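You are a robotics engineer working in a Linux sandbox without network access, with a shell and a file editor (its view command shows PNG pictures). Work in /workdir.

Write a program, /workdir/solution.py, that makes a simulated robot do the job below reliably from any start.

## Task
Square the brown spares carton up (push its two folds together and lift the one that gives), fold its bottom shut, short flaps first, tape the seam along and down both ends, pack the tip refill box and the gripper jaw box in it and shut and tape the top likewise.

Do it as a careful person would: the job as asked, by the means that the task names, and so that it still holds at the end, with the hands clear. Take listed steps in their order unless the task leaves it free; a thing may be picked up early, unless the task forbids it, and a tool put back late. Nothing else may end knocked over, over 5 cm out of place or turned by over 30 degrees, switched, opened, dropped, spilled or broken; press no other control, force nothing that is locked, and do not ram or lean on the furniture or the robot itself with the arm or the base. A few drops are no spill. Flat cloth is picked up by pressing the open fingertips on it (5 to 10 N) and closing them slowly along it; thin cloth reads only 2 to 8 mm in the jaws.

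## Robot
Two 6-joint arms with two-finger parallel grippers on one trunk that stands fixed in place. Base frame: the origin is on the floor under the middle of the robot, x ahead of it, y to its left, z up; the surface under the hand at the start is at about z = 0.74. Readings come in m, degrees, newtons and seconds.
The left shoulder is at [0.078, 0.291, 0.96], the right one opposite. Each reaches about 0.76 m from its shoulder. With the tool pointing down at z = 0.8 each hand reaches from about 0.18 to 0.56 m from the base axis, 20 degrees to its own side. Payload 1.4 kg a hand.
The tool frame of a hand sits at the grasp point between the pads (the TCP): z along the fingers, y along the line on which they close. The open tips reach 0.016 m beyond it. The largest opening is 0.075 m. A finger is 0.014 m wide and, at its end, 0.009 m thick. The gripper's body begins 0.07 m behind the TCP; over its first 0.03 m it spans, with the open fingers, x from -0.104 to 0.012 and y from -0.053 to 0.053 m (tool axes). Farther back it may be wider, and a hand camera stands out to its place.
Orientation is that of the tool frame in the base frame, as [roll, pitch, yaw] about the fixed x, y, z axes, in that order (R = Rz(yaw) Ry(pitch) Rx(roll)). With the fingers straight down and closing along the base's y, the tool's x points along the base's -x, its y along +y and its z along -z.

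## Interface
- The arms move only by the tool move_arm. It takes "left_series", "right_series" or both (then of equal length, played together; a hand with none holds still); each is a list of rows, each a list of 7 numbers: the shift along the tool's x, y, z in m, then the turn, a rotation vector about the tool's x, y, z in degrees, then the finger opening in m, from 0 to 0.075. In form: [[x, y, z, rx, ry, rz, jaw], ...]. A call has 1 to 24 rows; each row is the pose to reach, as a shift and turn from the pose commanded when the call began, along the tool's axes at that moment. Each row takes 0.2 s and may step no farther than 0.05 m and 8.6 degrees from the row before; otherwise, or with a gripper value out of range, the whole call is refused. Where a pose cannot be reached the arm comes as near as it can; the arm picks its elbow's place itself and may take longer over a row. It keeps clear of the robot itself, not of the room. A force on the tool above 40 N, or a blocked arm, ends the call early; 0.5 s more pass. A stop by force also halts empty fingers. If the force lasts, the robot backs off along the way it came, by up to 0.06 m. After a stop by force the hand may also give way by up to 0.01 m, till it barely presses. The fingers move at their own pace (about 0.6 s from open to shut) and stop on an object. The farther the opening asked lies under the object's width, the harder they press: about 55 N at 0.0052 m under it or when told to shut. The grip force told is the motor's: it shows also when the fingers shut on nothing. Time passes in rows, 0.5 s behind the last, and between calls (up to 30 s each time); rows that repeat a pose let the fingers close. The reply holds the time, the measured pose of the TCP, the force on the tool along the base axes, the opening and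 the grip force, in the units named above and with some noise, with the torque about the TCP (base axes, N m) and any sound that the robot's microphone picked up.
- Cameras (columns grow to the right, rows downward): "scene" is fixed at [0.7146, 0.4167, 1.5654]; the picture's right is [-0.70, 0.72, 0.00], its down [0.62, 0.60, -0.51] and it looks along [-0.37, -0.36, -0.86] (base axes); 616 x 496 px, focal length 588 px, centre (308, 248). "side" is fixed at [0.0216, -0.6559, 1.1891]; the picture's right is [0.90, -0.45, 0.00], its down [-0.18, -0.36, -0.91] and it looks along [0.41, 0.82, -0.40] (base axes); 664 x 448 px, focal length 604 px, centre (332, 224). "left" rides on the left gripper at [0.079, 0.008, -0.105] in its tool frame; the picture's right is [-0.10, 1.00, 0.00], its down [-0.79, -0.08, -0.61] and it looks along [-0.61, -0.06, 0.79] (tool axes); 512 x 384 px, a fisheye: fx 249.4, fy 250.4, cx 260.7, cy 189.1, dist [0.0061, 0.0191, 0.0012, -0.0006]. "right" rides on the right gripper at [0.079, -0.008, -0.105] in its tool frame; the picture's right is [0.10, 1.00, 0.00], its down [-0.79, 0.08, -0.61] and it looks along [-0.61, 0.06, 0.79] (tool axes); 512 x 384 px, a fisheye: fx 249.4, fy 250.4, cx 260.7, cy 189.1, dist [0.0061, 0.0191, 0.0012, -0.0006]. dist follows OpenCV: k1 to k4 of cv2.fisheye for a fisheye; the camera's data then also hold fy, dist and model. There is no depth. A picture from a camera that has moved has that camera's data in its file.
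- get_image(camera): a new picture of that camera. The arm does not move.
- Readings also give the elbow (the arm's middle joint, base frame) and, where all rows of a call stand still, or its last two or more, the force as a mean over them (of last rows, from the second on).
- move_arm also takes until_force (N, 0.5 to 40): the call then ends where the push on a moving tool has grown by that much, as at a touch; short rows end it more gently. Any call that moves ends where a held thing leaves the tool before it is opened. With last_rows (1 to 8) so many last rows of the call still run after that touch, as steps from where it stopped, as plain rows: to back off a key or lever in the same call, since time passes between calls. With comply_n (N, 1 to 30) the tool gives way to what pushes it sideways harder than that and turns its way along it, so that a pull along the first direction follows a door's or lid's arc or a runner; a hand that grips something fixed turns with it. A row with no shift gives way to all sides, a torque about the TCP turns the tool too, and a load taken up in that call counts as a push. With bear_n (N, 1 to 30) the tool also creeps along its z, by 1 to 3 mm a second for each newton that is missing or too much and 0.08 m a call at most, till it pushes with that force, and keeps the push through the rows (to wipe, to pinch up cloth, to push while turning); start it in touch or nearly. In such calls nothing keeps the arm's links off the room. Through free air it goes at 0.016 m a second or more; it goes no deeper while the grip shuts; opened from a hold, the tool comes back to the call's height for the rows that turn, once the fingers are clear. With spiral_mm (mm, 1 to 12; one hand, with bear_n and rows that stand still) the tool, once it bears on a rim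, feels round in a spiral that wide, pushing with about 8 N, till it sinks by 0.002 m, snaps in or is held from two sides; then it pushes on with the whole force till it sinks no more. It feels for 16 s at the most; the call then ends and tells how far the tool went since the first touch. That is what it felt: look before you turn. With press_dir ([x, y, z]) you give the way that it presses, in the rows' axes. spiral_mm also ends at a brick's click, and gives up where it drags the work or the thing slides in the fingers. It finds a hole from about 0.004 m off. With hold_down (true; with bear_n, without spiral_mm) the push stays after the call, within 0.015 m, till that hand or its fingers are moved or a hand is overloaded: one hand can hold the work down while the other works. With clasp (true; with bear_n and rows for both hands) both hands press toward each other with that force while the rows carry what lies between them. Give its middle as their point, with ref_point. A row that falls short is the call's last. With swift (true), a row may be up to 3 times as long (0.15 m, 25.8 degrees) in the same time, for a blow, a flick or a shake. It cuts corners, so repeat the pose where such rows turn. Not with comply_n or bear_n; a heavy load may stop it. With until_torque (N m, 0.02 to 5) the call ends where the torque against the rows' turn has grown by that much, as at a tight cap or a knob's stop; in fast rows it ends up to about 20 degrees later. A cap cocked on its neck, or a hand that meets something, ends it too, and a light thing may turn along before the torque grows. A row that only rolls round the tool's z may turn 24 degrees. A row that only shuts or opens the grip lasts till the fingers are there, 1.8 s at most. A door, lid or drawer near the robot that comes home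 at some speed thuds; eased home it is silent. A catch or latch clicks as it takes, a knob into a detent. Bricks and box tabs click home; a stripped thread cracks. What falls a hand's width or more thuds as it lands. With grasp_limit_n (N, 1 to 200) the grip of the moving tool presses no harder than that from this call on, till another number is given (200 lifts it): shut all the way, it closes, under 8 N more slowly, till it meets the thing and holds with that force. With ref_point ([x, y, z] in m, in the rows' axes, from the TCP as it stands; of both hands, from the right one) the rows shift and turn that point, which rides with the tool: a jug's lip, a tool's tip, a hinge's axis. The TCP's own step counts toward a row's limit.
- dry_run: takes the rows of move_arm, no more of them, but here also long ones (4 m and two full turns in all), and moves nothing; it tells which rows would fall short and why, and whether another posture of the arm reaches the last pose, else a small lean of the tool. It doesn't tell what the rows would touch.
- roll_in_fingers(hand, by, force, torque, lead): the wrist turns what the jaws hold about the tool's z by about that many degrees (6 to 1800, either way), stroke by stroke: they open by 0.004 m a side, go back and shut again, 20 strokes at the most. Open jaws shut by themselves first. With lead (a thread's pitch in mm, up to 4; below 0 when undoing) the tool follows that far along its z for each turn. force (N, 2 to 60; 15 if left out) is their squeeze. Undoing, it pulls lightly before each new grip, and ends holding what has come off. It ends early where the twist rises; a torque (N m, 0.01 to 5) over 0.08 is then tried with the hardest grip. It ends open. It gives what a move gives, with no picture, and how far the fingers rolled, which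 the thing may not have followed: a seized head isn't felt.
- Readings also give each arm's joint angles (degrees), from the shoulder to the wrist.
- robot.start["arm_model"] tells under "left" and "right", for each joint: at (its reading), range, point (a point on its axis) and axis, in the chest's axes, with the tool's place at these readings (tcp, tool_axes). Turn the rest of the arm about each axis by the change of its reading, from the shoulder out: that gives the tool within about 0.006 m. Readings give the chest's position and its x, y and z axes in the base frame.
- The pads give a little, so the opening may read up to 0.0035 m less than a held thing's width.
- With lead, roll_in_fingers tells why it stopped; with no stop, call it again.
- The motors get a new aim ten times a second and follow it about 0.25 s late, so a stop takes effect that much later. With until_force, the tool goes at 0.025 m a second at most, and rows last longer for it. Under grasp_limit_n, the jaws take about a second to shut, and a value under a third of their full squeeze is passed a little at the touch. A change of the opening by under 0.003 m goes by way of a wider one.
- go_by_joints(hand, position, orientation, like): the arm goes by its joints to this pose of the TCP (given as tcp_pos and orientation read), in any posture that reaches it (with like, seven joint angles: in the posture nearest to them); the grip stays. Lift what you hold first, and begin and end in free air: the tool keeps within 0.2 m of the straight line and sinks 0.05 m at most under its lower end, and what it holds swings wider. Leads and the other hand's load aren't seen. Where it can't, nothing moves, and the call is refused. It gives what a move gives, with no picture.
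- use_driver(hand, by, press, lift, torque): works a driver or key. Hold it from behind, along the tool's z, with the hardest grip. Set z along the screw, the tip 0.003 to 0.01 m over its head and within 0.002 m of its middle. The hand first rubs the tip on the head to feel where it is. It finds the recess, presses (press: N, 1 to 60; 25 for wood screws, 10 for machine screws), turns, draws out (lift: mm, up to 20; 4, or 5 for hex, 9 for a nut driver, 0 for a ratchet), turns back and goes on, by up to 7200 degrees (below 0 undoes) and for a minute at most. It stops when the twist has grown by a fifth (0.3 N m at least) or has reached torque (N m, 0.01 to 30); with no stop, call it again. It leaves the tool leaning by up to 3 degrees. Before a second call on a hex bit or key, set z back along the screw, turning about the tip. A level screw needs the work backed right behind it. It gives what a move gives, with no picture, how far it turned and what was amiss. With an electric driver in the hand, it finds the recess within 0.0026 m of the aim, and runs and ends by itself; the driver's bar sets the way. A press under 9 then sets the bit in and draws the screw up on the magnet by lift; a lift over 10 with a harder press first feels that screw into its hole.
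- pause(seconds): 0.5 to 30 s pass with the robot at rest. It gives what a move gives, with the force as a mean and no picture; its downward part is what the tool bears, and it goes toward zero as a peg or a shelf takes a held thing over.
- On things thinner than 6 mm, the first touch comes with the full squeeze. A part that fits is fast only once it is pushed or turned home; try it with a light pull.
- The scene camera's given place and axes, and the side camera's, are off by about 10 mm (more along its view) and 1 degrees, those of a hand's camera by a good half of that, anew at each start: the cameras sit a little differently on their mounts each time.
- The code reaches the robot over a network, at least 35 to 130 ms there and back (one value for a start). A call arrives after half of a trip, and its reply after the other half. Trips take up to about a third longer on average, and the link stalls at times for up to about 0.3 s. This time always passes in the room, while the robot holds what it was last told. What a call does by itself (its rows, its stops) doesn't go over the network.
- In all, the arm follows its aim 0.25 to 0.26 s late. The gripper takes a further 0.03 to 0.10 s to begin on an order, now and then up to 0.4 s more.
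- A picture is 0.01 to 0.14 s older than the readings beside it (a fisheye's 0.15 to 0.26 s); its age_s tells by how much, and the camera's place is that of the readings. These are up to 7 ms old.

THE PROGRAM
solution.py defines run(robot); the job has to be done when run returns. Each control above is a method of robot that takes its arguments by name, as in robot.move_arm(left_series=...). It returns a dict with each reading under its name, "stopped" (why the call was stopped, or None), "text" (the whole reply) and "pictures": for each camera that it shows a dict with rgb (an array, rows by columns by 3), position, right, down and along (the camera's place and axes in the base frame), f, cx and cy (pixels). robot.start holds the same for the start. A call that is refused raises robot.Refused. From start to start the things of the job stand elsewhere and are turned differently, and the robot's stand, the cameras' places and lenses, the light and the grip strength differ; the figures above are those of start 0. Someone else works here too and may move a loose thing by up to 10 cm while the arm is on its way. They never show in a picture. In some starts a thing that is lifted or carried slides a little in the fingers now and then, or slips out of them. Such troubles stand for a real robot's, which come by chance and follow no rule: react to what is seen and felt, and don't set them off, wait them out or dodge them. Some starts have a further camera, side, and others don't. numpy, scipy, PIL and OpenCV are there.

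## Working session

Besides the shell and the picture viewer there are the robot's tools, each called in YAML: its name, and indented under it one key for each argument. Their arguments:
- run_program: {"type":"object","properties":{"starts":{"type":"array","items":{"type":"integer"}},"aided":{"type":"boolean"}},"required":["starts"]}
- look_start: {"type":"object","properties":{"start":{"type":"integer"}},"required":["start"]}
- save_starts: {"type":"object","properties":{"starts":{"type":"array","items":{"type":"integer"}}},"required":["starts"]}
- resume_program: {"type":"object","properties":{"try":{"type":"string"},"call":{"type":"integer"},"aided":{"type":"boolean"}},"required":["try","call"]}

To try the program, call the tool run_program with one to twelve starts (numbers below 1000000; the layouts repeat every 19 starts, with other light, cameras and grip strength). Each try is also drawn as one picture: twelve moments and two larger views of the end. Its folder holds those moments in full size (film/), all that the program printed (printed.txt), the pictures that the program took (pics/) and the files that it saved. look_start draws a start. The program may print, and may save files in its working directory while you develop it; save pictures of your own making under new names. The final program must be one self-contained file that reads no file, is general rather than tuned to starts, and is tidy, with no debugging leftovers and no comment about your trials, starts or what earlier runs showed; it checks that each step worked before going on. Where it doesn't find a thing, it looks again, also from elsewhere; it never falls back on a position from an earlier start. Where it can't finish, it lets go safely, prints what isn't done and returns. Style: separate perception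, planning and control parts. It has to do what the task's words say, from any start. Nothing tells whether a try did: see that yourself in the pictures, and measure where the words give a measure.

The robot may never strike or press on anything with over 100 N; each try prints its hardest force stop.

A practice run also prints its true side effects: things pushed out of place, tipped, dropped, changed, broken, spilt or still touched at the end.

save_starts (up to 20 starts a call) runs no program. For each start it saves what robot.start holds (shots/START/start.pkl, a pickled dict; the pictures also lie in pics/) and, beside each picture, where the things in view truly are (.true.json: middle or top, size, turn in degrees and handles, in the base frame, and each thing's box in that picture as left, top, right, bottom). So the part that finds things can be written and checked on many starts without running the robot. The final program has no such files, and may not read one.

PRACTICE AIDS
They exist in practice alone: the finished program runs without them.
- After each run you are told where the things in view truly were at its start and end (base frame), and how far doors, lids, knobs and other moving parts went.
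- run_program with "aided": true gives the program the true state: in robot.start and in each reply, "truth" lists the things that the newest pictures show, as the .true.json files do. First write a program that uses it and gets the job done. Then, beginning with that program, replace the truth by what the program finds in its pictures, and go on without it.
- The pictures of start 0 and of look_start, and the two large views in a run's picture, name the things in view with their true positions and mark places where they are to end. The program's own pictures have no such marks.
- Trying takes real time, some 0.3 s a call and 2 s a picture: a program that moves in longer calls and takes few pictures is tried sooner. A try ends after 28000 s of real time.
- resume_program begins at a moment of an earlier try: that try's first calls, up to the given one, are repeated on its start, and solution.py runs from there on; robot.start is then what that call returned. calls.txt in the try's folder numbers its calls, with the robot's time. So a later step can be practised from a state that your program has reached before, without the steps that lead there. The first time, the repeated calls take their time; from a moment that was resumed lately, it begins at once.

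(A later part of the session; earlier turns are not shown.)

View /workdir/tmp/a.png

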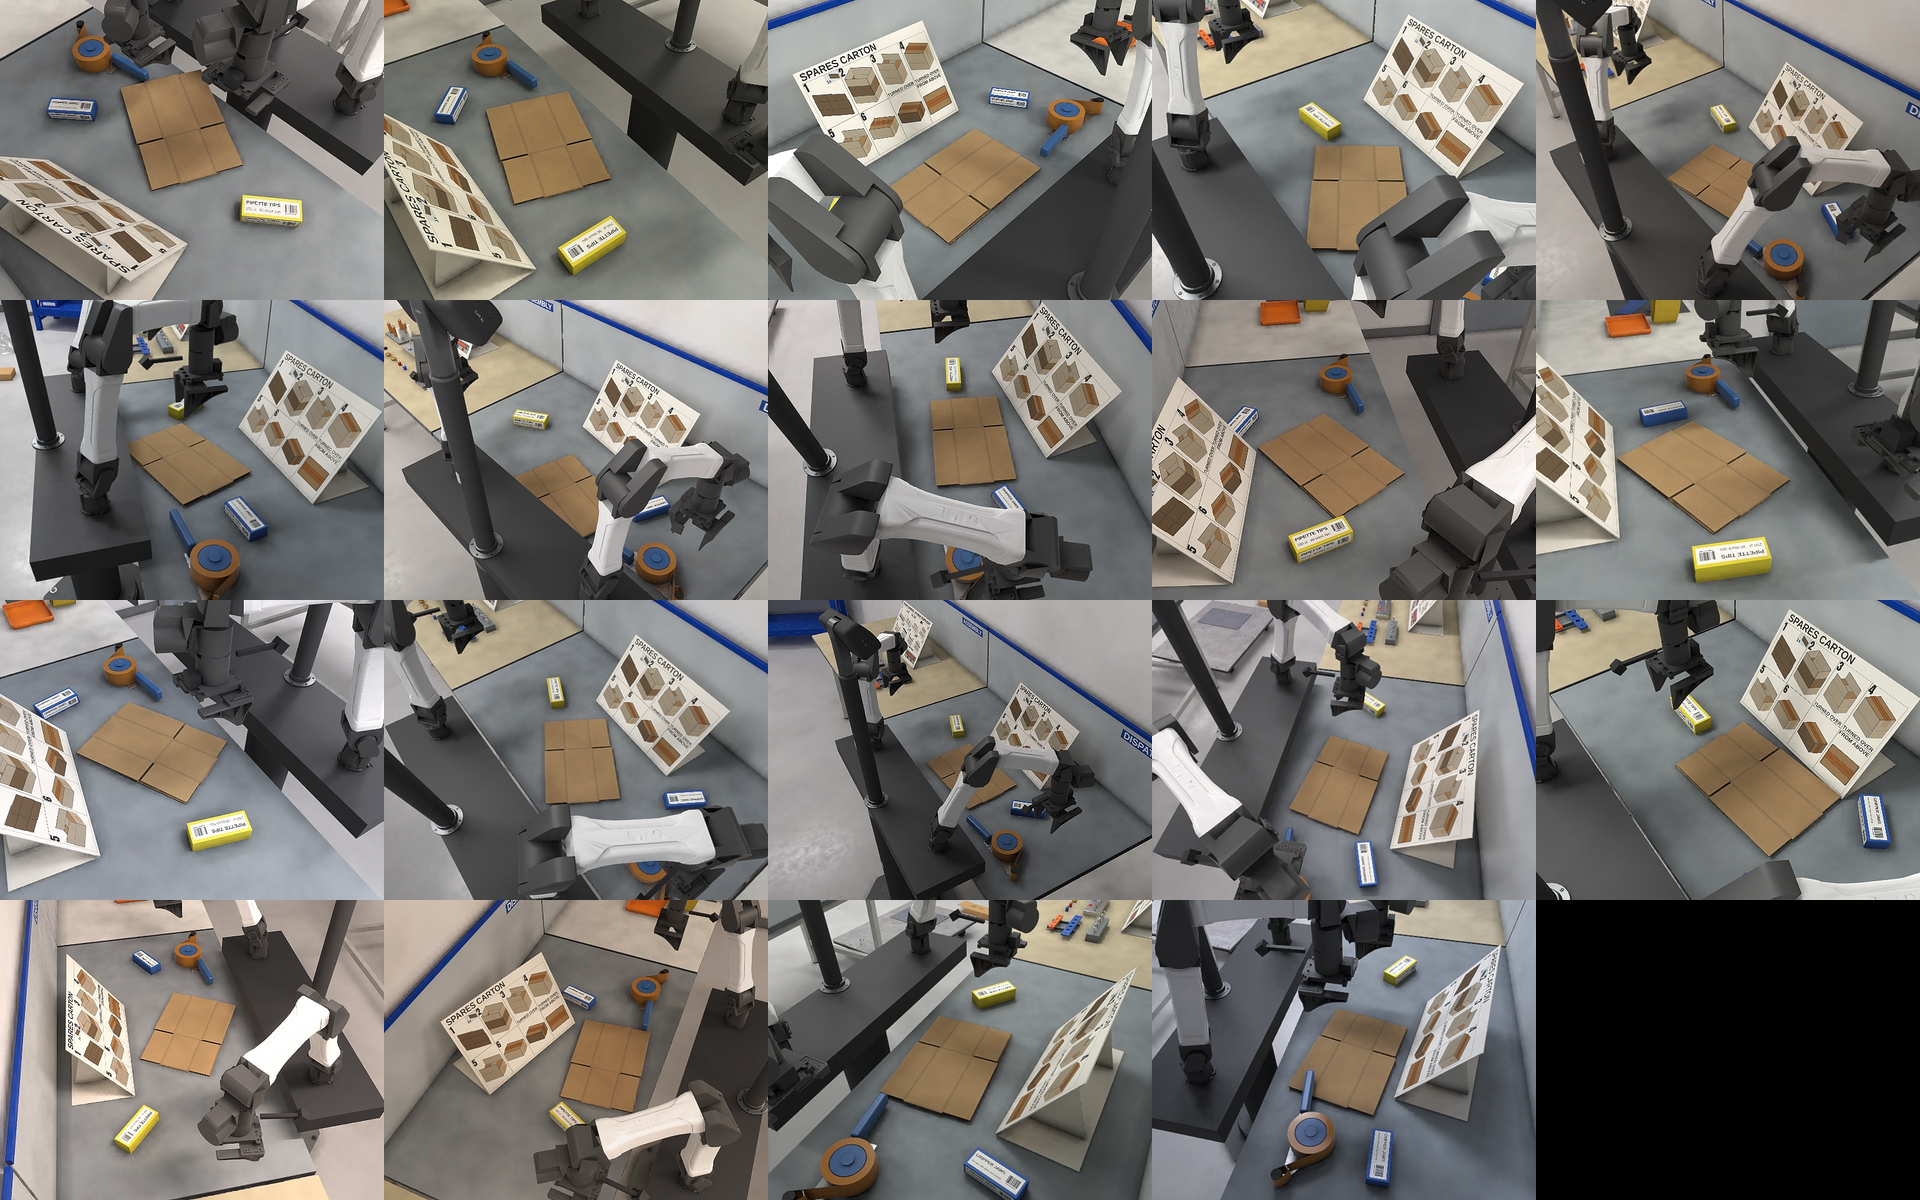

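```bash
cd /workdir && wc -l src/*.py exp*.py && ls
```

```text
   19 src/body.py
   95 src/ctl.py
   93 src/dev.py
   70 src/dev2.py
  193 src/dev3.py
   49 src/kin.py
   22 src/model.py
   50 src/plan.py
   30 src/vis.py
   14 exp1.py
   15 exp10.py
   12 exp11.py
   11 exp12.py
   14 exp13.py
   10 exp14.py
   15 exp15.py
   17 exp16.py
   23 exp17.py
   13 exp18.py
   17 exp19.py
   28 exp2.py
   17 exp20.py
   20 exp21.py
   19 exp22.py
   18 exp23.py
    8 exp24.py
    8 exp25.py
    6 exp26.py
    5 exp27.py
    5 exp28.py
    5 exp29.py
   28 exp2_sq.py
   17 exp3.py
    9 exp30.py
   13 exp4.py
   11 exp5.py
   18 exp6.py
   25 exp7.py
   19 exp8.py
   31 exp9.py
   31 exp9_pop.py
 1123 total
cal.py
cal2.py
exp1.py
exp10.py
exp11.py
exp12.py
exp13.py
exp14.py
exp15.py
exp16.py
exp17.py
exp18.py
exp19.py
exp2.py
exp20.py
exp21.py
exp22.py
exp23.py
exp24.py
exp25.py
exp26.py
exp27.py
exp28.py
exp29.py
exp2_sq.py
exp3.py
exp30.py
exp4.py
exp5.py
exp6.py
exp7.py
exp8.py
exp9.py
exp9_pop.py
fitf.py
fitk.py
lg.py
mk.sh
mock.py
pics
runs
sh.py
shots
solution.py
src
start0
tmp
util.py
```

```bash
cd /workdir && cat src/kin.py src/vis.py src/ctl.py
```

```text
import numpy as np
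from scipy.spatial.transform import Rotation as Rot

def unit(v):
    v=np.asarray(v,float); return v/np.linalg.norm(v)
def rot(axis,deg):
    return Rot.from_rotvec(unit(axis)*np.radians(deg)).as_matrix()
def pose(R=np.eye(3),p=(0,0,0)):
    T=np.eye(4); T[:3,:3]=R; T[:3,3]=p; return T
def inv(T):
    return pose(T[:3,:3].T,-T[:3,:3].T@T[:3,3])
def rotvec(R): return Rot.from_matrix(R).as_rotvec()
def rpy(R): return Rot.from_matrix(R).as_euler('xyz',degrees=True)
def from_rpy(a): return Rot.from_euler('xyz',a,degrees=True).as_matrix()
def axes(z,x):
    z=unit(z); x=np.asarray(x,float); x=unit(x-z*(x@z)); return np.column_stack([x,np.cross(z,x),z])
J=[0,1,3,4,5,6]
class Kin:
    def __init__(s,model,chest):
        s.at=np.array(model['at'])[J]; s.range=np.array(model['range'])[J]
        s.point=np.array(model['point'])[J]+chest; s.axis=np.array([unit(a) for a in np.array(model['axis'])[J]])
        A=np.array(model['tool_axes']); s.tool=pose(axes(A[2],A[0]),np.array(model['tcp'])+chest)
        s.K=[np.array([[0,-a[2],a[1]],[a[2],0,-a[0]],[-a[1],a[0],0]]) for a in s.axis]
    def chain(s,q):
        R=np.eye(3);p=np.zeros(3);P=[];A=[]
        for i in range(6):
            P.append(R@s.point[i]+p);A.append(R@s.axis[i])
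            t=np.radians(q[i]-s.at[i]);K=s.K[i];r=np.eye(3)+np.sin(t)*K+(1-np.cos(t))*K@K
            p=p+R@(s.point[i]-r@s.point[i]);R=R@r
        return pose(R,p)@s.tool,np.array(P),np.array(A)
    def fk(s,q): return s.chain(q)[0]
    def jac(s,q):
        T,P,A=s.chain(q); return T,np.vstack([np.cross(A,T[:3,3]-P).T,A.T])
    def ik(s,T,q0,n=60):
        q=np.array(q0,float)
        for _ in range(n):
            F,Jm=s.jac(q); e=np.r_[T[:3,3]-F[:3,3],0.2*rotvec(T[:3,:3]@F[:3,:3].T)]
            if np.linalg.norm(e)<1e-4: break
            Jm[3:]*=0.2
            d=np.degrees(np.linalg.solve(Jm.T@Jm+1e-4*np.eye(6),Jm.T@e)); d*=min(1,20/max(abs(d).max(),1e-9))
            q=np.clip(q+d,s.range[:,0],s.range[:,1])
        return q,np.linalg.norm(e)
    def margin(s,q): return min((q-s.range[:,0]).min(),(s.range[:,1]-q).min())
    def solve(s,T,q0):
        tries=[]
        for seed in(q0,[20,10,110,30,90,0],[20,10,110,30,90,80],[20,10,110,30,90,-80]):
            q,miss=s.ik(T,seed); tries.append((miss,q))
            if miss<1e-3: return q,s.margin(q)
        miss,q=min(tries,key=lambda t:t[0]); return q,-300*miss
import cv2
class Cam:
    def __init__(s,p,T=None):
        s.rgb=p['rgb']; s.fx=p['f']; s.fy=p.get('fy',p['f']); s.c=np.array([p['cx'],p['cy']]); s.k=np.array(p['dist']) if 'dist' in p else None
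        s.T=pose(axes(p['along'],p['right']),p['position']) if T is None else T
    def project(s,P,T=None):
        T=s.T if T is None else T
        X=(np.atleast_2d(P)-T[:3,3])@T[:3,:3]
        if s.k is None: n=X[:,:2]/np.maximum(X[:,2:],1e-3)
        else:
            r=np.hypot(X[:,0],X[:,1])+1e-12; t=np.minimum(np.arctan2(r,X[:,2]),1.7); t2=t*t
            n=X[:,:2]*(t*(1+t2*(s.k[0]+t2*(s.k[1]+t2*(s.k[2]+t2*s.k[3]))))/r)[:,None]
        return n*[s.fx,s.fy]+s.c
    def rays(s,px,T=None):
        T=s.T if T is None else T
        n=(np.atleast_2d(px)-s.c)/[s.fx,s.fy]
        if s.k is None: X=np.c_[n,np.ones(len(n))]; X/=np.linalg.norm(X,axis=1)[:,None]
        else:
            r=np.hypot(n[:,0],n[:,1])+1e-12; t=r.copy()
            for _ in range(8): t2=t*t; t=r/(1+t2*(s.k[0]+t2*(s.k[1]+t2*(s.k[2]+t2*s.k[3]))))
            X=np.c_[n*(np.sin(t)/r)[:,None],np.cos(t)]
        return X@T[:3,:3].T
    def on_plane(s,px,z,T=None):
        T=s.T if T is None else T
        d=s.rays(px,T); return T[:3,3]+d*((z-T[2,3])/d[:,2])[:,None]
def sample(img,px):
    from scipy.ndimage import map_coordinates
    return map_coordinates(img,[px[...,1],px[...,0]],order=1,mode='nearest')
def twist(x): return pose(Rot.from_rotvec(x[3:6]).as_matrix(),x[:3])
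def apply(T,P): return np.asarray(P)@T[:3,:3].T+T[:3,3]
HANDS=('left','right')
STIFFNESS=np.array([75.,85,80,10,12,10])
FRICTION=np.array([0.35,1.1,1.0,1.35,1.15,1.35])
BACKLASH=np.array([0.15,0,0,0.5,0.35,0.65])
class W:
    """A waypoint: tool pose, force to exert (at a point given in tool axes) and jaw opening."""
    def __init__(s,T=None,F=(0,0,0),jaw=None,at=(0,0,0.012),M=(0,0,0)):
        s.T=T; s.F=np.asarray(F,float); s.jaw=jaw; s.at=np.asarray(at,float); s.M=np.asarray(M,float)
def between(A,B,f):
    return pose(A[:3,:3]@Rot.from_rotvec(f*rotvec(A[:3,:3].T@B[:3,:3])).as_matrix(),A[:3,3]+f*(B[:3,3]-A[:3,3]))
def gap(A,B): return np.linalg.norm(A[:3,3]-B[:3,3]),np.degrees(np.linalg.norm(rotvec(A[:3,:3].T@B[:3,:3])))
class Arm:
    def __init__(s,name,kin,reply):
        s.name=name; s.kin=kin; s.offset=np.zeros(6); s.load=(0,np.zeros(3)); s.read(reply); s.jaw=min(0.075,s.width); s.resync()
    def read(s,r):
        n=s.name; s.q=np.array(r[n+'_joint angles'])[J]; s.raw=pose(from_rpy(r[n+'_orientation']),r[n+'_tcp_pos'])
        s.force=np.array(r[n+'_ft_force']); s.width=r[n+'_grip_width']
        s.q=s.kin.ik(s.raw,s.q,3)[0]
    @property
    def T(s): return s.kin.fk(s.q+s.offset-BACKLASH*s.way)
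    def resync(s):
        s.way=np.zeros(6); s.cmd=s.raw.copy(); s.aim=s.T; s.q_aim=s.q.copy(); s.wrench=np.zeros(6); s.trim=np.zeros(6)
    def command(s,T,wrench):
        q,miss=s.kin.ik(T,s.q_aim+s.offset); q=q-s.offset
        s.way=np.clip(s.way+(q-s.q_aim)/0.4,-1,1); s.q_aim=q; s.aim=T; s.wrench=wrench; s.miss=max(s.miss,miss)
        lift=np.array([0,0,s.load[0]]); wrench=wrench+np.r_[lift,np.cross(T[:3,:3]@s.load[1],lift)]
        bend=np.degrees(s.kin.jac(q)[1].T@wrench/STIFFNESS)
        return s.kin.fk(np.clip(q+bend+(FRICTION+BACKLASH)*s.way+s.trim,s.kin.range[:,0]+2,s.kin.range[:,1]-2))
class Rig:
    def __init__(s,robot,start=None):
        s.robot=robot; s.last=robot.start; start=start or robot.start
        s.arm={h:Arm(h,Kin(start['arm_model'][h],np.array(start['chest position'])),s.last) for h in HANDS}
    def take(s,reply):
        s.last=reply
        for a in s.arm.values(): a.read(reply)
    def go(s,left=None,right=None,speed=0.15,turn=None,rows=1,hold=0,joints=False,**options):
        paths={h:[w if isinstance(w,W) else W(w) for w in (p if isinstance(p,list) else [p])] for h,p in(('left',left),('right',right)) if p is not None}
        step=0.2*speed; turn=turn or min(6.0,max(2.0,200*step)); plan={h:[] for h in paths}
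        for h in paths: s.arm[h].miss=0
        for i in range(max(map(len,paths.values()))):
            legs={}; goal={}; n=rows
            for h,p in paths.items():
                a=s.arm[h]; w=p[min(i,len(p)-1)]; T=a.aim if w.T is None else w.T
                wrench=np.r_[w.F,np.cross(T[:3,:3]@w.at,w.F)+w.M]; legs[h]=(a.aim,T,a.wrench,wrench); d,r=gap(a.aim,T)
                n=max(n,int(np.ceil(d/step-0.01)),int(np.ceil(r/turn-0.01)),int(np.ceil(np.linalg.norm((wrench-a.wrench)[:3])/4)))
                if joints: goal[h]=a.kin.solve(T,a.q_aim+a.offset)[0]; n=max(n,int(abs(goal[h]-a.q_aim-a.offset).max()/turn)+1)
                if w.jaw is not None: a.jaw=w.jaw
                if d>0.004 or r>2: a.trim=np.zeros(6)
            for h,(A,B,wa,wb) in legs.items():
                a=s.arm[h]; way=[between(A,B,k/n) for k in range(1,n+1)]
                if joints:
                    q0=a.q_aim+a.offset; way=[a.kin.fk(q0+(goal[h]-q0)*k/n) for k in range(1,n)]+[B]
                plan[h]+=[(a.command(T,wa+(wb-wa)*(k+1)/n),a.jaw) for k,T in enumerate(way)]
        for h in plan:
            plan[h]+=[plan[h][-1]]*hold
            if s.arm[h].miss>0.004: print('out of reach',h,round(s.arm[h].miss,3),s.arm[h].q_aim.round())
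        return s.play(plan,**options)
    def play(s,plan,**options):
        fine={h:[] for h in plan}; before={h:s.arm[h].cmd for h in plan}
        for i in range(len(next(iter(plan.values())))):
            n=max(int(max(d/0.047,r/8.2))+1 for d,r in(gap(before[h],plan[h][i][0]) for h in plan))
            for h in plan:
                T,jaw=plan[h][i]; fine[h]+=[(between(before[h],T,k/n),jaw) for k in range(1,n+1)]; before[h]=T
        total=len(next(iter(fine.values())))
        for i in range(0,total,24):
            series={}
            for h in fine:
                back=inv(s.arm[h].cmd)
                series[h+'_series']=[[*map(float,(back@T)[:3,3]),*map(float,np.degrees(rotvec((back@T)[:3,:3]))),float(jaw)] for T,jaw in fine[h][i:i+24]]
                s.arm[h].cmd=fine[h][i:i+24][-1][0]
            reply=s.robot.move_arm(**series,**options)
            if reply['stopped'] or 'out of reach' in reply['text']:
                print('STOP',(reply['stopped'] or '')[:200])
                for h in HANDS: s.arm[h].read(reply); s.arm[h].resync()
                s.take(reply)
                if not reply['stopped']:
                    for h in HANDS: s.anchor(h)
                return False
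            s.take(reply)
        return True
    def anchor(s,h):
        a=s.arm[h]; a.resync(); a.miss=0; a.cmd=a.command(a.aim,a.wrench)
        try: s.take(s.robot.go_by_joints(hand=h,position=[*map(float,a.cmd[:3,3])],orientation=[*map(float,rpy(a.cmd[:3,:3]))],like=[*map(float,np.insert(a.q,2,0))]))
        except s.robot.Refused: a.cmd=a.raw.copy()
    def settle(s,*hands,tol=0.002,tries=3):
        for _ in range(tries):
            off=[h for h in hands if gap(s.arm[h].T@pose(p=(0,0,0.014)),s.arm[h].aim@pose(p=(0,0,0.014)))[0]>tol]
            if not off: return
            plan={}
            for h in off:
                a=s.arm[h]; e=a.q_aim-a.q+BACKLASH*a.way; move=abs(e)>[0.12,0.15,0.15,0.3,0.3,0.6]
                a.trim=np.where(move,np.where(np.sign(e)*a.way>0.9,a.trim+0.7*e,0),a.trim); a.way=np.where(move,np.sign(e),a.way)
                plan[h]=[(a.command(a.aim,a.wrench),a.jaw)]
            s.play(plan)
    def pause(s,t): s.take(s.robot.pause(seconds=t))
```

```bash
cd /workdir && cat src/model.py src/body.py src/plan.py src/dev2.py
```

```text
TABLE=0.74
LONG,WIDE,BOARD,FLAP,SLOT=0.21,0.14,0.0039,0.0712,0.003
SIDES=('front','right','back','left'); ENDS={'bottom':-1,'top':1}
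RIM={'front':0.0507,'back':0.0507,'left':0.0468,'right':0.0468}
class Carton:
    """Axes: x along the long walls to the right wall, y to the top end, z from the front wall to the back wall."""
    def __init__(s,T,wall=90.,flaps=None):
        s.T=T; s.wall=wall; s.flaps={(e,n):0. for e in ENDS for n in SIDES}; s.flaps.update(flaps or {})
    def side(s,n):
        "middle of the inner face, direction along it, outward normal, half length (carton axes)"
        a=np.radians(s.wall); w=np.array([np.cos(a),0,np.sin(a)]); X=np.array([1.,0,0]); k=1 if n in('back','right') else -1
        if n in('front','back'): return k*w*WIDE/2,X,np.array([0,0,k*1.]),LONG/2
        return k*X*LONG/2,w,k*np.array([w[2],0,-w[0]]),WIDE/2
    def panels(s):
        "name -> middle of the inner face, two half axes, outward normal (carton axes)"
        out={}; Y=np.array([0,1.,0])
        for n in SIDES:
            m,t,o,h=s.side(n); out['wall',n]=(m,t*h,Y*RIM[n],o)
            for e,k in ENDS.items():
                f=np.radians(s.flaps[e,n]); d=k*Y*np.cos(f)-o*np.sin(f)
                out[e,n]=(m+k*Y*RIM[n]+d*FLAP/2,t*(h-SLOT),d*FLAP/2,o*np.cos(f)+k*Y*np.sin(f))
        return out
def _hand_spheres():
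    plate=[(x,y,-0.07,0.011) for x in np.linspace(-0.085,0.002,5) for y in np.linspace(-0.043,0.043,5)]
    motor=[(-0.044,0,z,0.031) for z in(-0.105,-0.13,-0.155,-0.18)]+[(-0.083,0,-0.09,0.016)]
    camera=[(0.083,0,-0.11,0.021),(0.05,0,-0.115,0.008),(0.03,0,-0.117,0.008),(0.01,0,-0.12,0.008)]
    finger=[(x,0,z,0.005) for x,z in((0.002,0.011),(-0.002,0.011),(0.003,-0.005),(0.004,-0.02),(0.005,-0.035),(0.006,-0.05),(-0.013,-0.002),(-0.027,-0.016),(-0.043,-0.03),(-0.062,-0.043),(-0.085,-0.053),(-0.02,-0.035),(-0.04,-0.05))]
    return np.array(plate+motor+camera),np.array(finger)
HAND,FINGER=_hand_spheres()
def spheres(kin,q,jaw,tips=True):
    T,P,A=kin.chain(q); F=FINGER if tips else FINGER[2:]
    local=np.vstack([HAND]+[F+[0,s*(jaw/2+0.005),0,0] for s in(1,-1)])
    links=[(*(P[4]+A[4]*t),0.032) for t in(0.0,0.03)]+[(*(P[3]+A[3]*t),0.034) for t in(-0.01,0.01)]+[(*(P[4]-A[4]*0.07),0.022),(*((P[3]+P[4]-A[4]*0.04)/2),0.033)]
    links+=[(*(P[3]+(P[2]-P[3])*t),0.036) for t in np.linspace(0.15,1,7)]+[(*(P[1]+(P[2]-P[1])*t),0.042) for t in np.linspace(0,0.9,6)]
    return np.vstack([np.c_[apply(T,local[:,:3]),local[:,3]],links])
def to_box(S,T,half):
    e=abs(apply(inv(T),S[:,:3]))-half
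    return np.linalg.norm(np.maximum(e,0),axis=1)+np.minimum(e.max(1),0)-S[:,3]
def to_arm(S,O): return (np.linalg.norm(S[:,None,:3]-O[None,:,:3],axis=2)-S[:,3:]-O[:,3]).min()
def carton_boxes(C):
    return {k:(C.T@pose(np.c_[unit(a),unit(b),o],m+o*BOARD/2),np.array([np.linalg.norm(a),np.linalg.norm(b),BOARD/2])) for k,(m,a,b,o) in C.panels().items()}
ROBOT_BOXES=[(pose(p=[0,0,0.8]),np.array([0.163,0.44,0.058])),(pose(p=[-0.035,0,1.2]),np.array([0.03,0.03,0.4])),(pose(p=[0.6,0,TABLE-0.1]),np.array([0.45,1,0.1]))]
def _gun_spheres():
    P=[(0,0,z,0.013) for z in(-0.018,0,0.018)]+[(0.024,0.014,z,0.006) for z in(-0.022,0,0.022)]+[(0.044+0.036*np.cos(a),0.113+0.036*np.sin(a),z,0.018) for a in np.linspace(0,6.28,9)[:-1] for z in(-0.011,0.011)]+[(0.007,y,z,0.014) for y in(0.03,0.06) for z in(-0.016,0.016)]+[(0,y,0,0.018) for y in np.linspace(0.17,0.28,6)]
    return np.array(P)
GUN=_gun_spheres()
def gun_boxes(G): return [(G@pose(p=c),np.array(h)) for c,h in(((0.044,0.113,0),(0.05,0.05,0.029)),((0.008,0.03,0),(0.022,0.045,0.029)),((0,0.23,-0.003),(0.02,0.066,0.012)))]
class Space:
    def __init__(s,boxes):
        boxes=list(boxes)+ROBOT_BOXES; s.R=np.array([T[:3,:3] for T,_ in boxes]); s.p=np.array([T[:3,3] for T,_ in boxes]); s.half=np.array([h for _,h in boxes])
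    def gaps(s,S):
        e=abs((S[None,:,:3]-s.p[:,None])@s.R)-s.half[:,None]
        return np.linalg.norm(np.maximum(e,0),axis=2)+np.minimum(e.max(2),0)-S[:,3]
def arm_spheres(a,q):
    S=spheres(a.kin,q,a.jaw)[:-6]
    if getattr(a,'held',None) is not None: S=np.vstack([S,np.c_[apply(a.kin.fk(q),a.held[:,:3]),a.held[:,3]]])
    return S
def route(a,other,goal,space,want=0.025):
    O=spheres(other.kin,other.q_aim+other.offset,other.jaw)
    if getattr(other,'held',None) is not None: O=np.vstack([O,arm_spheres(other,other.q_aim+other.offset)[-len(other.held):]])
    def room(q): S=arm_spheres(a,q); return np.r_[space.gaps(S).min(1),to_arm(S,O)]
    q0=a.q_aim+a.offset; q1=a.kin.solve(goal,q0)[0]; r0,r1=room(q0),room(q1); T0=a.kin.fk(q0)
    def slack(way,floor):
        worst=0.
        for p,q in zip(way,way[1:]):
            for f in np.linspace(0,1,int(abs(q-p).max()/4)+2)[1:]:
                k=p+(q-p)*f; need=np.minimum(want,np.minimum(r0+0.001*abs(k-q0).max(),r1+0.001*abs(k-q1).max())-0.004)
                worst=min(worst,(room(k)-need).min())
                if worst<=floor: return worst
        return worst
    rng=np.random.default_rng(0); best=(slack([q0,q1],-1),[]); side=np.sign(a.kin.point[0,1])
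    for i in range(120):
        if best[0]>=0: break
        spread=min(1,0.25+i/40); vias=[]
        for f in([0.5],[0.15,0.85])[i%2]:
            T=a.kin.fk(q0+(q1-q0)*np.clip(f+0.2*rng.normal(),0,1)); T[:3,3]+=spread*(np.array([0,0.04*side,0.1])+0.06*rng.normal(size=3))
            vias.append(np.clip(a.kin.ik(T,q0+(q1-q0)*f,12)[0],a.kin.range[:,0]+8,a.kin.range[:,1]-8))
        got=slack([q0,*vias,q1],best[0])
        if got>best[0]: best=(got,vias)
    return best[0],[a.kin.fk(q) for q in best[1]]+[goal]
def travel(d,boxes,left=None,right=None):
    space=Space(boxes); todo={h:(w if isinstance(w,W) else W(w)) for h,w in(('left',left),('right',right)) if w is not None}
    while todo:
        plans={}
        for h,w in todo.items():
            if w.jaw is not None: d.arm[h].jaw=w.jaw
            plans[h]=route(d.arm[h],d.arm[HANDS[h=='left']],w.T,space)
            if plans[h][0]>=0: break
        h=max(plans,key=lambda h:plans[h][0]); del todo[h]
        if plans[h][0]<0 or len(plans[h][1])>1: print('route',h,round(plans[h][0],3),len(plans[h][1]))
        d.go(**{h:plans[h][1]},joints=True)
import pickle,time,glob,copy
from PIL import Image
np.set_printoptions(precision=3,suppress=True,linewidth=170)
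KEEP=('cmd','aim','q_aim','way','wrench','trim','jaw','offset','load')
class Dev(Rig):
    def __init__(s,robot):
        Rig.__init__(s,robot,robot.start if 'arm_model' in robot.start else pickle.load(open('/workdir/shots/0/start.pkl','rb'))); s.log=[]; s.n=0; s.mem={}
        if s.last['t']>0:
            e=min(pickle.load(open(f'/workdir/runs/{RESUME}/log.pkl','rb'))[::-1],key=lambda e:abs(e['t']-s.last['t'])+0.3*sum(abs(np.subtract(e[h+'_joint angles'],s.last[h+'_joint angles'])).max() for h in HANDS)); print('resume',e['t'],s.last['t'])
            for h in HANDS: s.arm[h].__dict__.update(e['arms'][h])
            s.mem=e['mem']; s.log=[e]
    def take(s,r):
        Rig.take(s,r)
        s.log.append(dict(arms={h:{k:copy.copy(getattr(s.arm[h],k)) for k in KEEP} for h in HANDS},mem=copy.deepcopy(s.mem),cmd={h:s.arm[h].aim for h in HANDS},**{k:v for k,v in r.items() if k!='pictures'})); pickle.dump(s.log,open('log.pkl','wb'))
        x=[l for l in r['text'].split('\n') if not l.startswith(('left_','right_','chest','t:','left joints','right joints','stop','stops so'))]
        if x: print(x)
    def pic(s,*cams):
        for cam in cams:
            r=s.robot.get_image(camera=cam); p=r['pictures'][cam]; name=f'{s.n:02d}_{cam}'; s.n+=1
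            Image.fromarray(p['rgb']).save(name+'.png')
            pickle.dump(dict(pic=p,last={k:v for k,v in s.last.items() if k!='pictures'},truth=r.get('truth'),arms=s.log[-1]['arms'] if s.log else None),open(name+'.pkl','wb'))
            if 'truth' in r: s.last=dict(s.last,truth=r['truth'])
    def show(s,*hands):
        print(' | '.join(f"{h[0]} {np.round(1000*a.T[:3,3]).astype(int)} e{np.round(1000*(a.T-a.aim)[:3,3]).astype(int)} a{gap(a.T,a.aim)[1]:.0f} F{np.round(a.force).astype(int)} w{1000*a.width:.0f}" for h in hands or HANDS for a in [s.arm[h]]))
def down(x,y,z,yaw=0,pitch=0,roll=0):
    return pose(rot([0,0,1],yaw)@rot([0,1,0],-pitch)@rot([1,0,0],roll)@np.diag([-1.,1,-1]),[x,y,z])
def tr(r): return {t['name'].replace('brown spares carton','c').strip():t for t in r.get('truth',[])}
def cstate(r,tag=''):
    t=tr(r); s=tag
    if 'c' in t: s+=f" C{t['c']['centre']} y{t['c']['yaw']:.0f} t{t['c']['tilt']}"
    for n in('right wall','left wall'):
        if 'c '+n in t: s+=f" {n[0]}w{t['c '+n]['now']:.0f}"
    for e in('bottom','top'):
        s+=' '+e[0].upper()+':'+','.join(f"{n[0]}{t[k]['now']:.0f}" for n in('left','right','front','back') for k in [f'c {n} {e} flap'] if k in t)
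    print(s)
def gstate(r,tag=''):
    g=tr(r).get('blue tape gun'); print(tag,'gun',{k:v for k,v in g.items() if k in('centre','yaw','tilt','handles','size')} if g else None,[ (n,t) for n,t in tr(r).items() if 'tape' in n and n!='blue tape gun'])
def shift(T,d): 
    T=T.copy(); T[:3,3]+=d; return T
def tip(p,z,x,ext=0.016):
    R=axes(z,x); return pose(R,np.asarray(p,float)-ext*R[:,2])
Z=np.array([0,0,1.])
def txt(r): print([l for l in r['text'].split('\n') if not l.startswith(('left','right','chest','t:'))])
def gun_grasp(tilt=20,along=0.195):
    h=unit([-0.113,0.994,0]); p=np.array([0.007,0.167,-0.003])+h*(along-0.167); s,k=np.sin(np.radians(tilt)),np.cos(np.radians(tilt))
    return pose(axes(-Z*k-h*s,-h),p)
def gun_up(p,lean=0,yaw=0):
    "roller at p, leading toward +y (yaw 0); lean>0: handle toward leading side"
    return pose(rot(Z,yaw)@rot([1,0,0],-lean)@np.column_stack([[0,-1,0],[0,0,1],[-1,0,0]]),p)
OFFSETS={1:([1,-.1,.7,-1.4,2.1,-1.8],[-.3,1.2,-1,2,1.6,-.7]),12:([.1,.1,.7,-.4,1,-1.6],[.3,.8,-.3,-.4,1.2,-2.4])}
def true_carton(r,old=None):
    t=tr(r); C=Carton(np.eye(4),old.wall if old else 2.,old.flaps if old else None); P=[];Q=[]
    for n in('left','right'):
        if f'c {n} wall' in t: C.wall=t[f'c {n} wall']['now']
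    if 'c back wall' in t: C.wall=180-t['c back wall']['now']
    for k in C.flaps:
        if f'c {k[1]} {k[0]} flap' in t: C.flaps[k]=t[f'c {k[1]} {k[0]} flap']['now']
    for k,(m,a,b,o) in C.panels().items():
        name='c' if k==('wall','front') else f'c {k[1]} wall' if k[0]=='wall' else f'c {k[1]} {k[0]} flap'
        if name in t: P.append(m+o*BOARD/2); Q.append(t[name]['centre'])
    if len(P)<3: print('few parts',len(P)); return old
    P=np.array(P);Q=np.array(Q); R=Rot.align_vectors(Q-Q.mean(0),P-P.mean(0))[0].as_matrix(); C.T=pose(R,Q.mean(0)-R@P.mean(0)); C.err=abs(apply(C.T,P)-Q).max()
    return C
def cshow(C,tag=''):
    R=C.T[:3,:3]; print(tag,np.round(1000*C.T[:3,3]).astype(int),f"yaw{np.degrees(np.arctan2(R[1,0],R[0,0])):.0f} uz{R[2,0]:.2f} v{np.round(R[:,1],2)} wall{C.wall:.0f}",*[e[0].upper()+':'+','.join(f'{n[0]}{C.flaps[e,n]:.0f}' for n in SIDES) for e in ENDS])
def see(d,tag='',cam='scene'):
    if cam: d.pic(cam)
    old=d.mem.get('C'); C=true_carton(d.last,Carton(*old) if old else None); d.mem['C']=(C.T,C.wall,dict(C.flaps)); cshow(C,tag)
    if d.log: d.log[-1]['mem']=copy.deepcopy(d.mem); pickle.dump(d.log,open('log.pkl','wb'))
    return C
```

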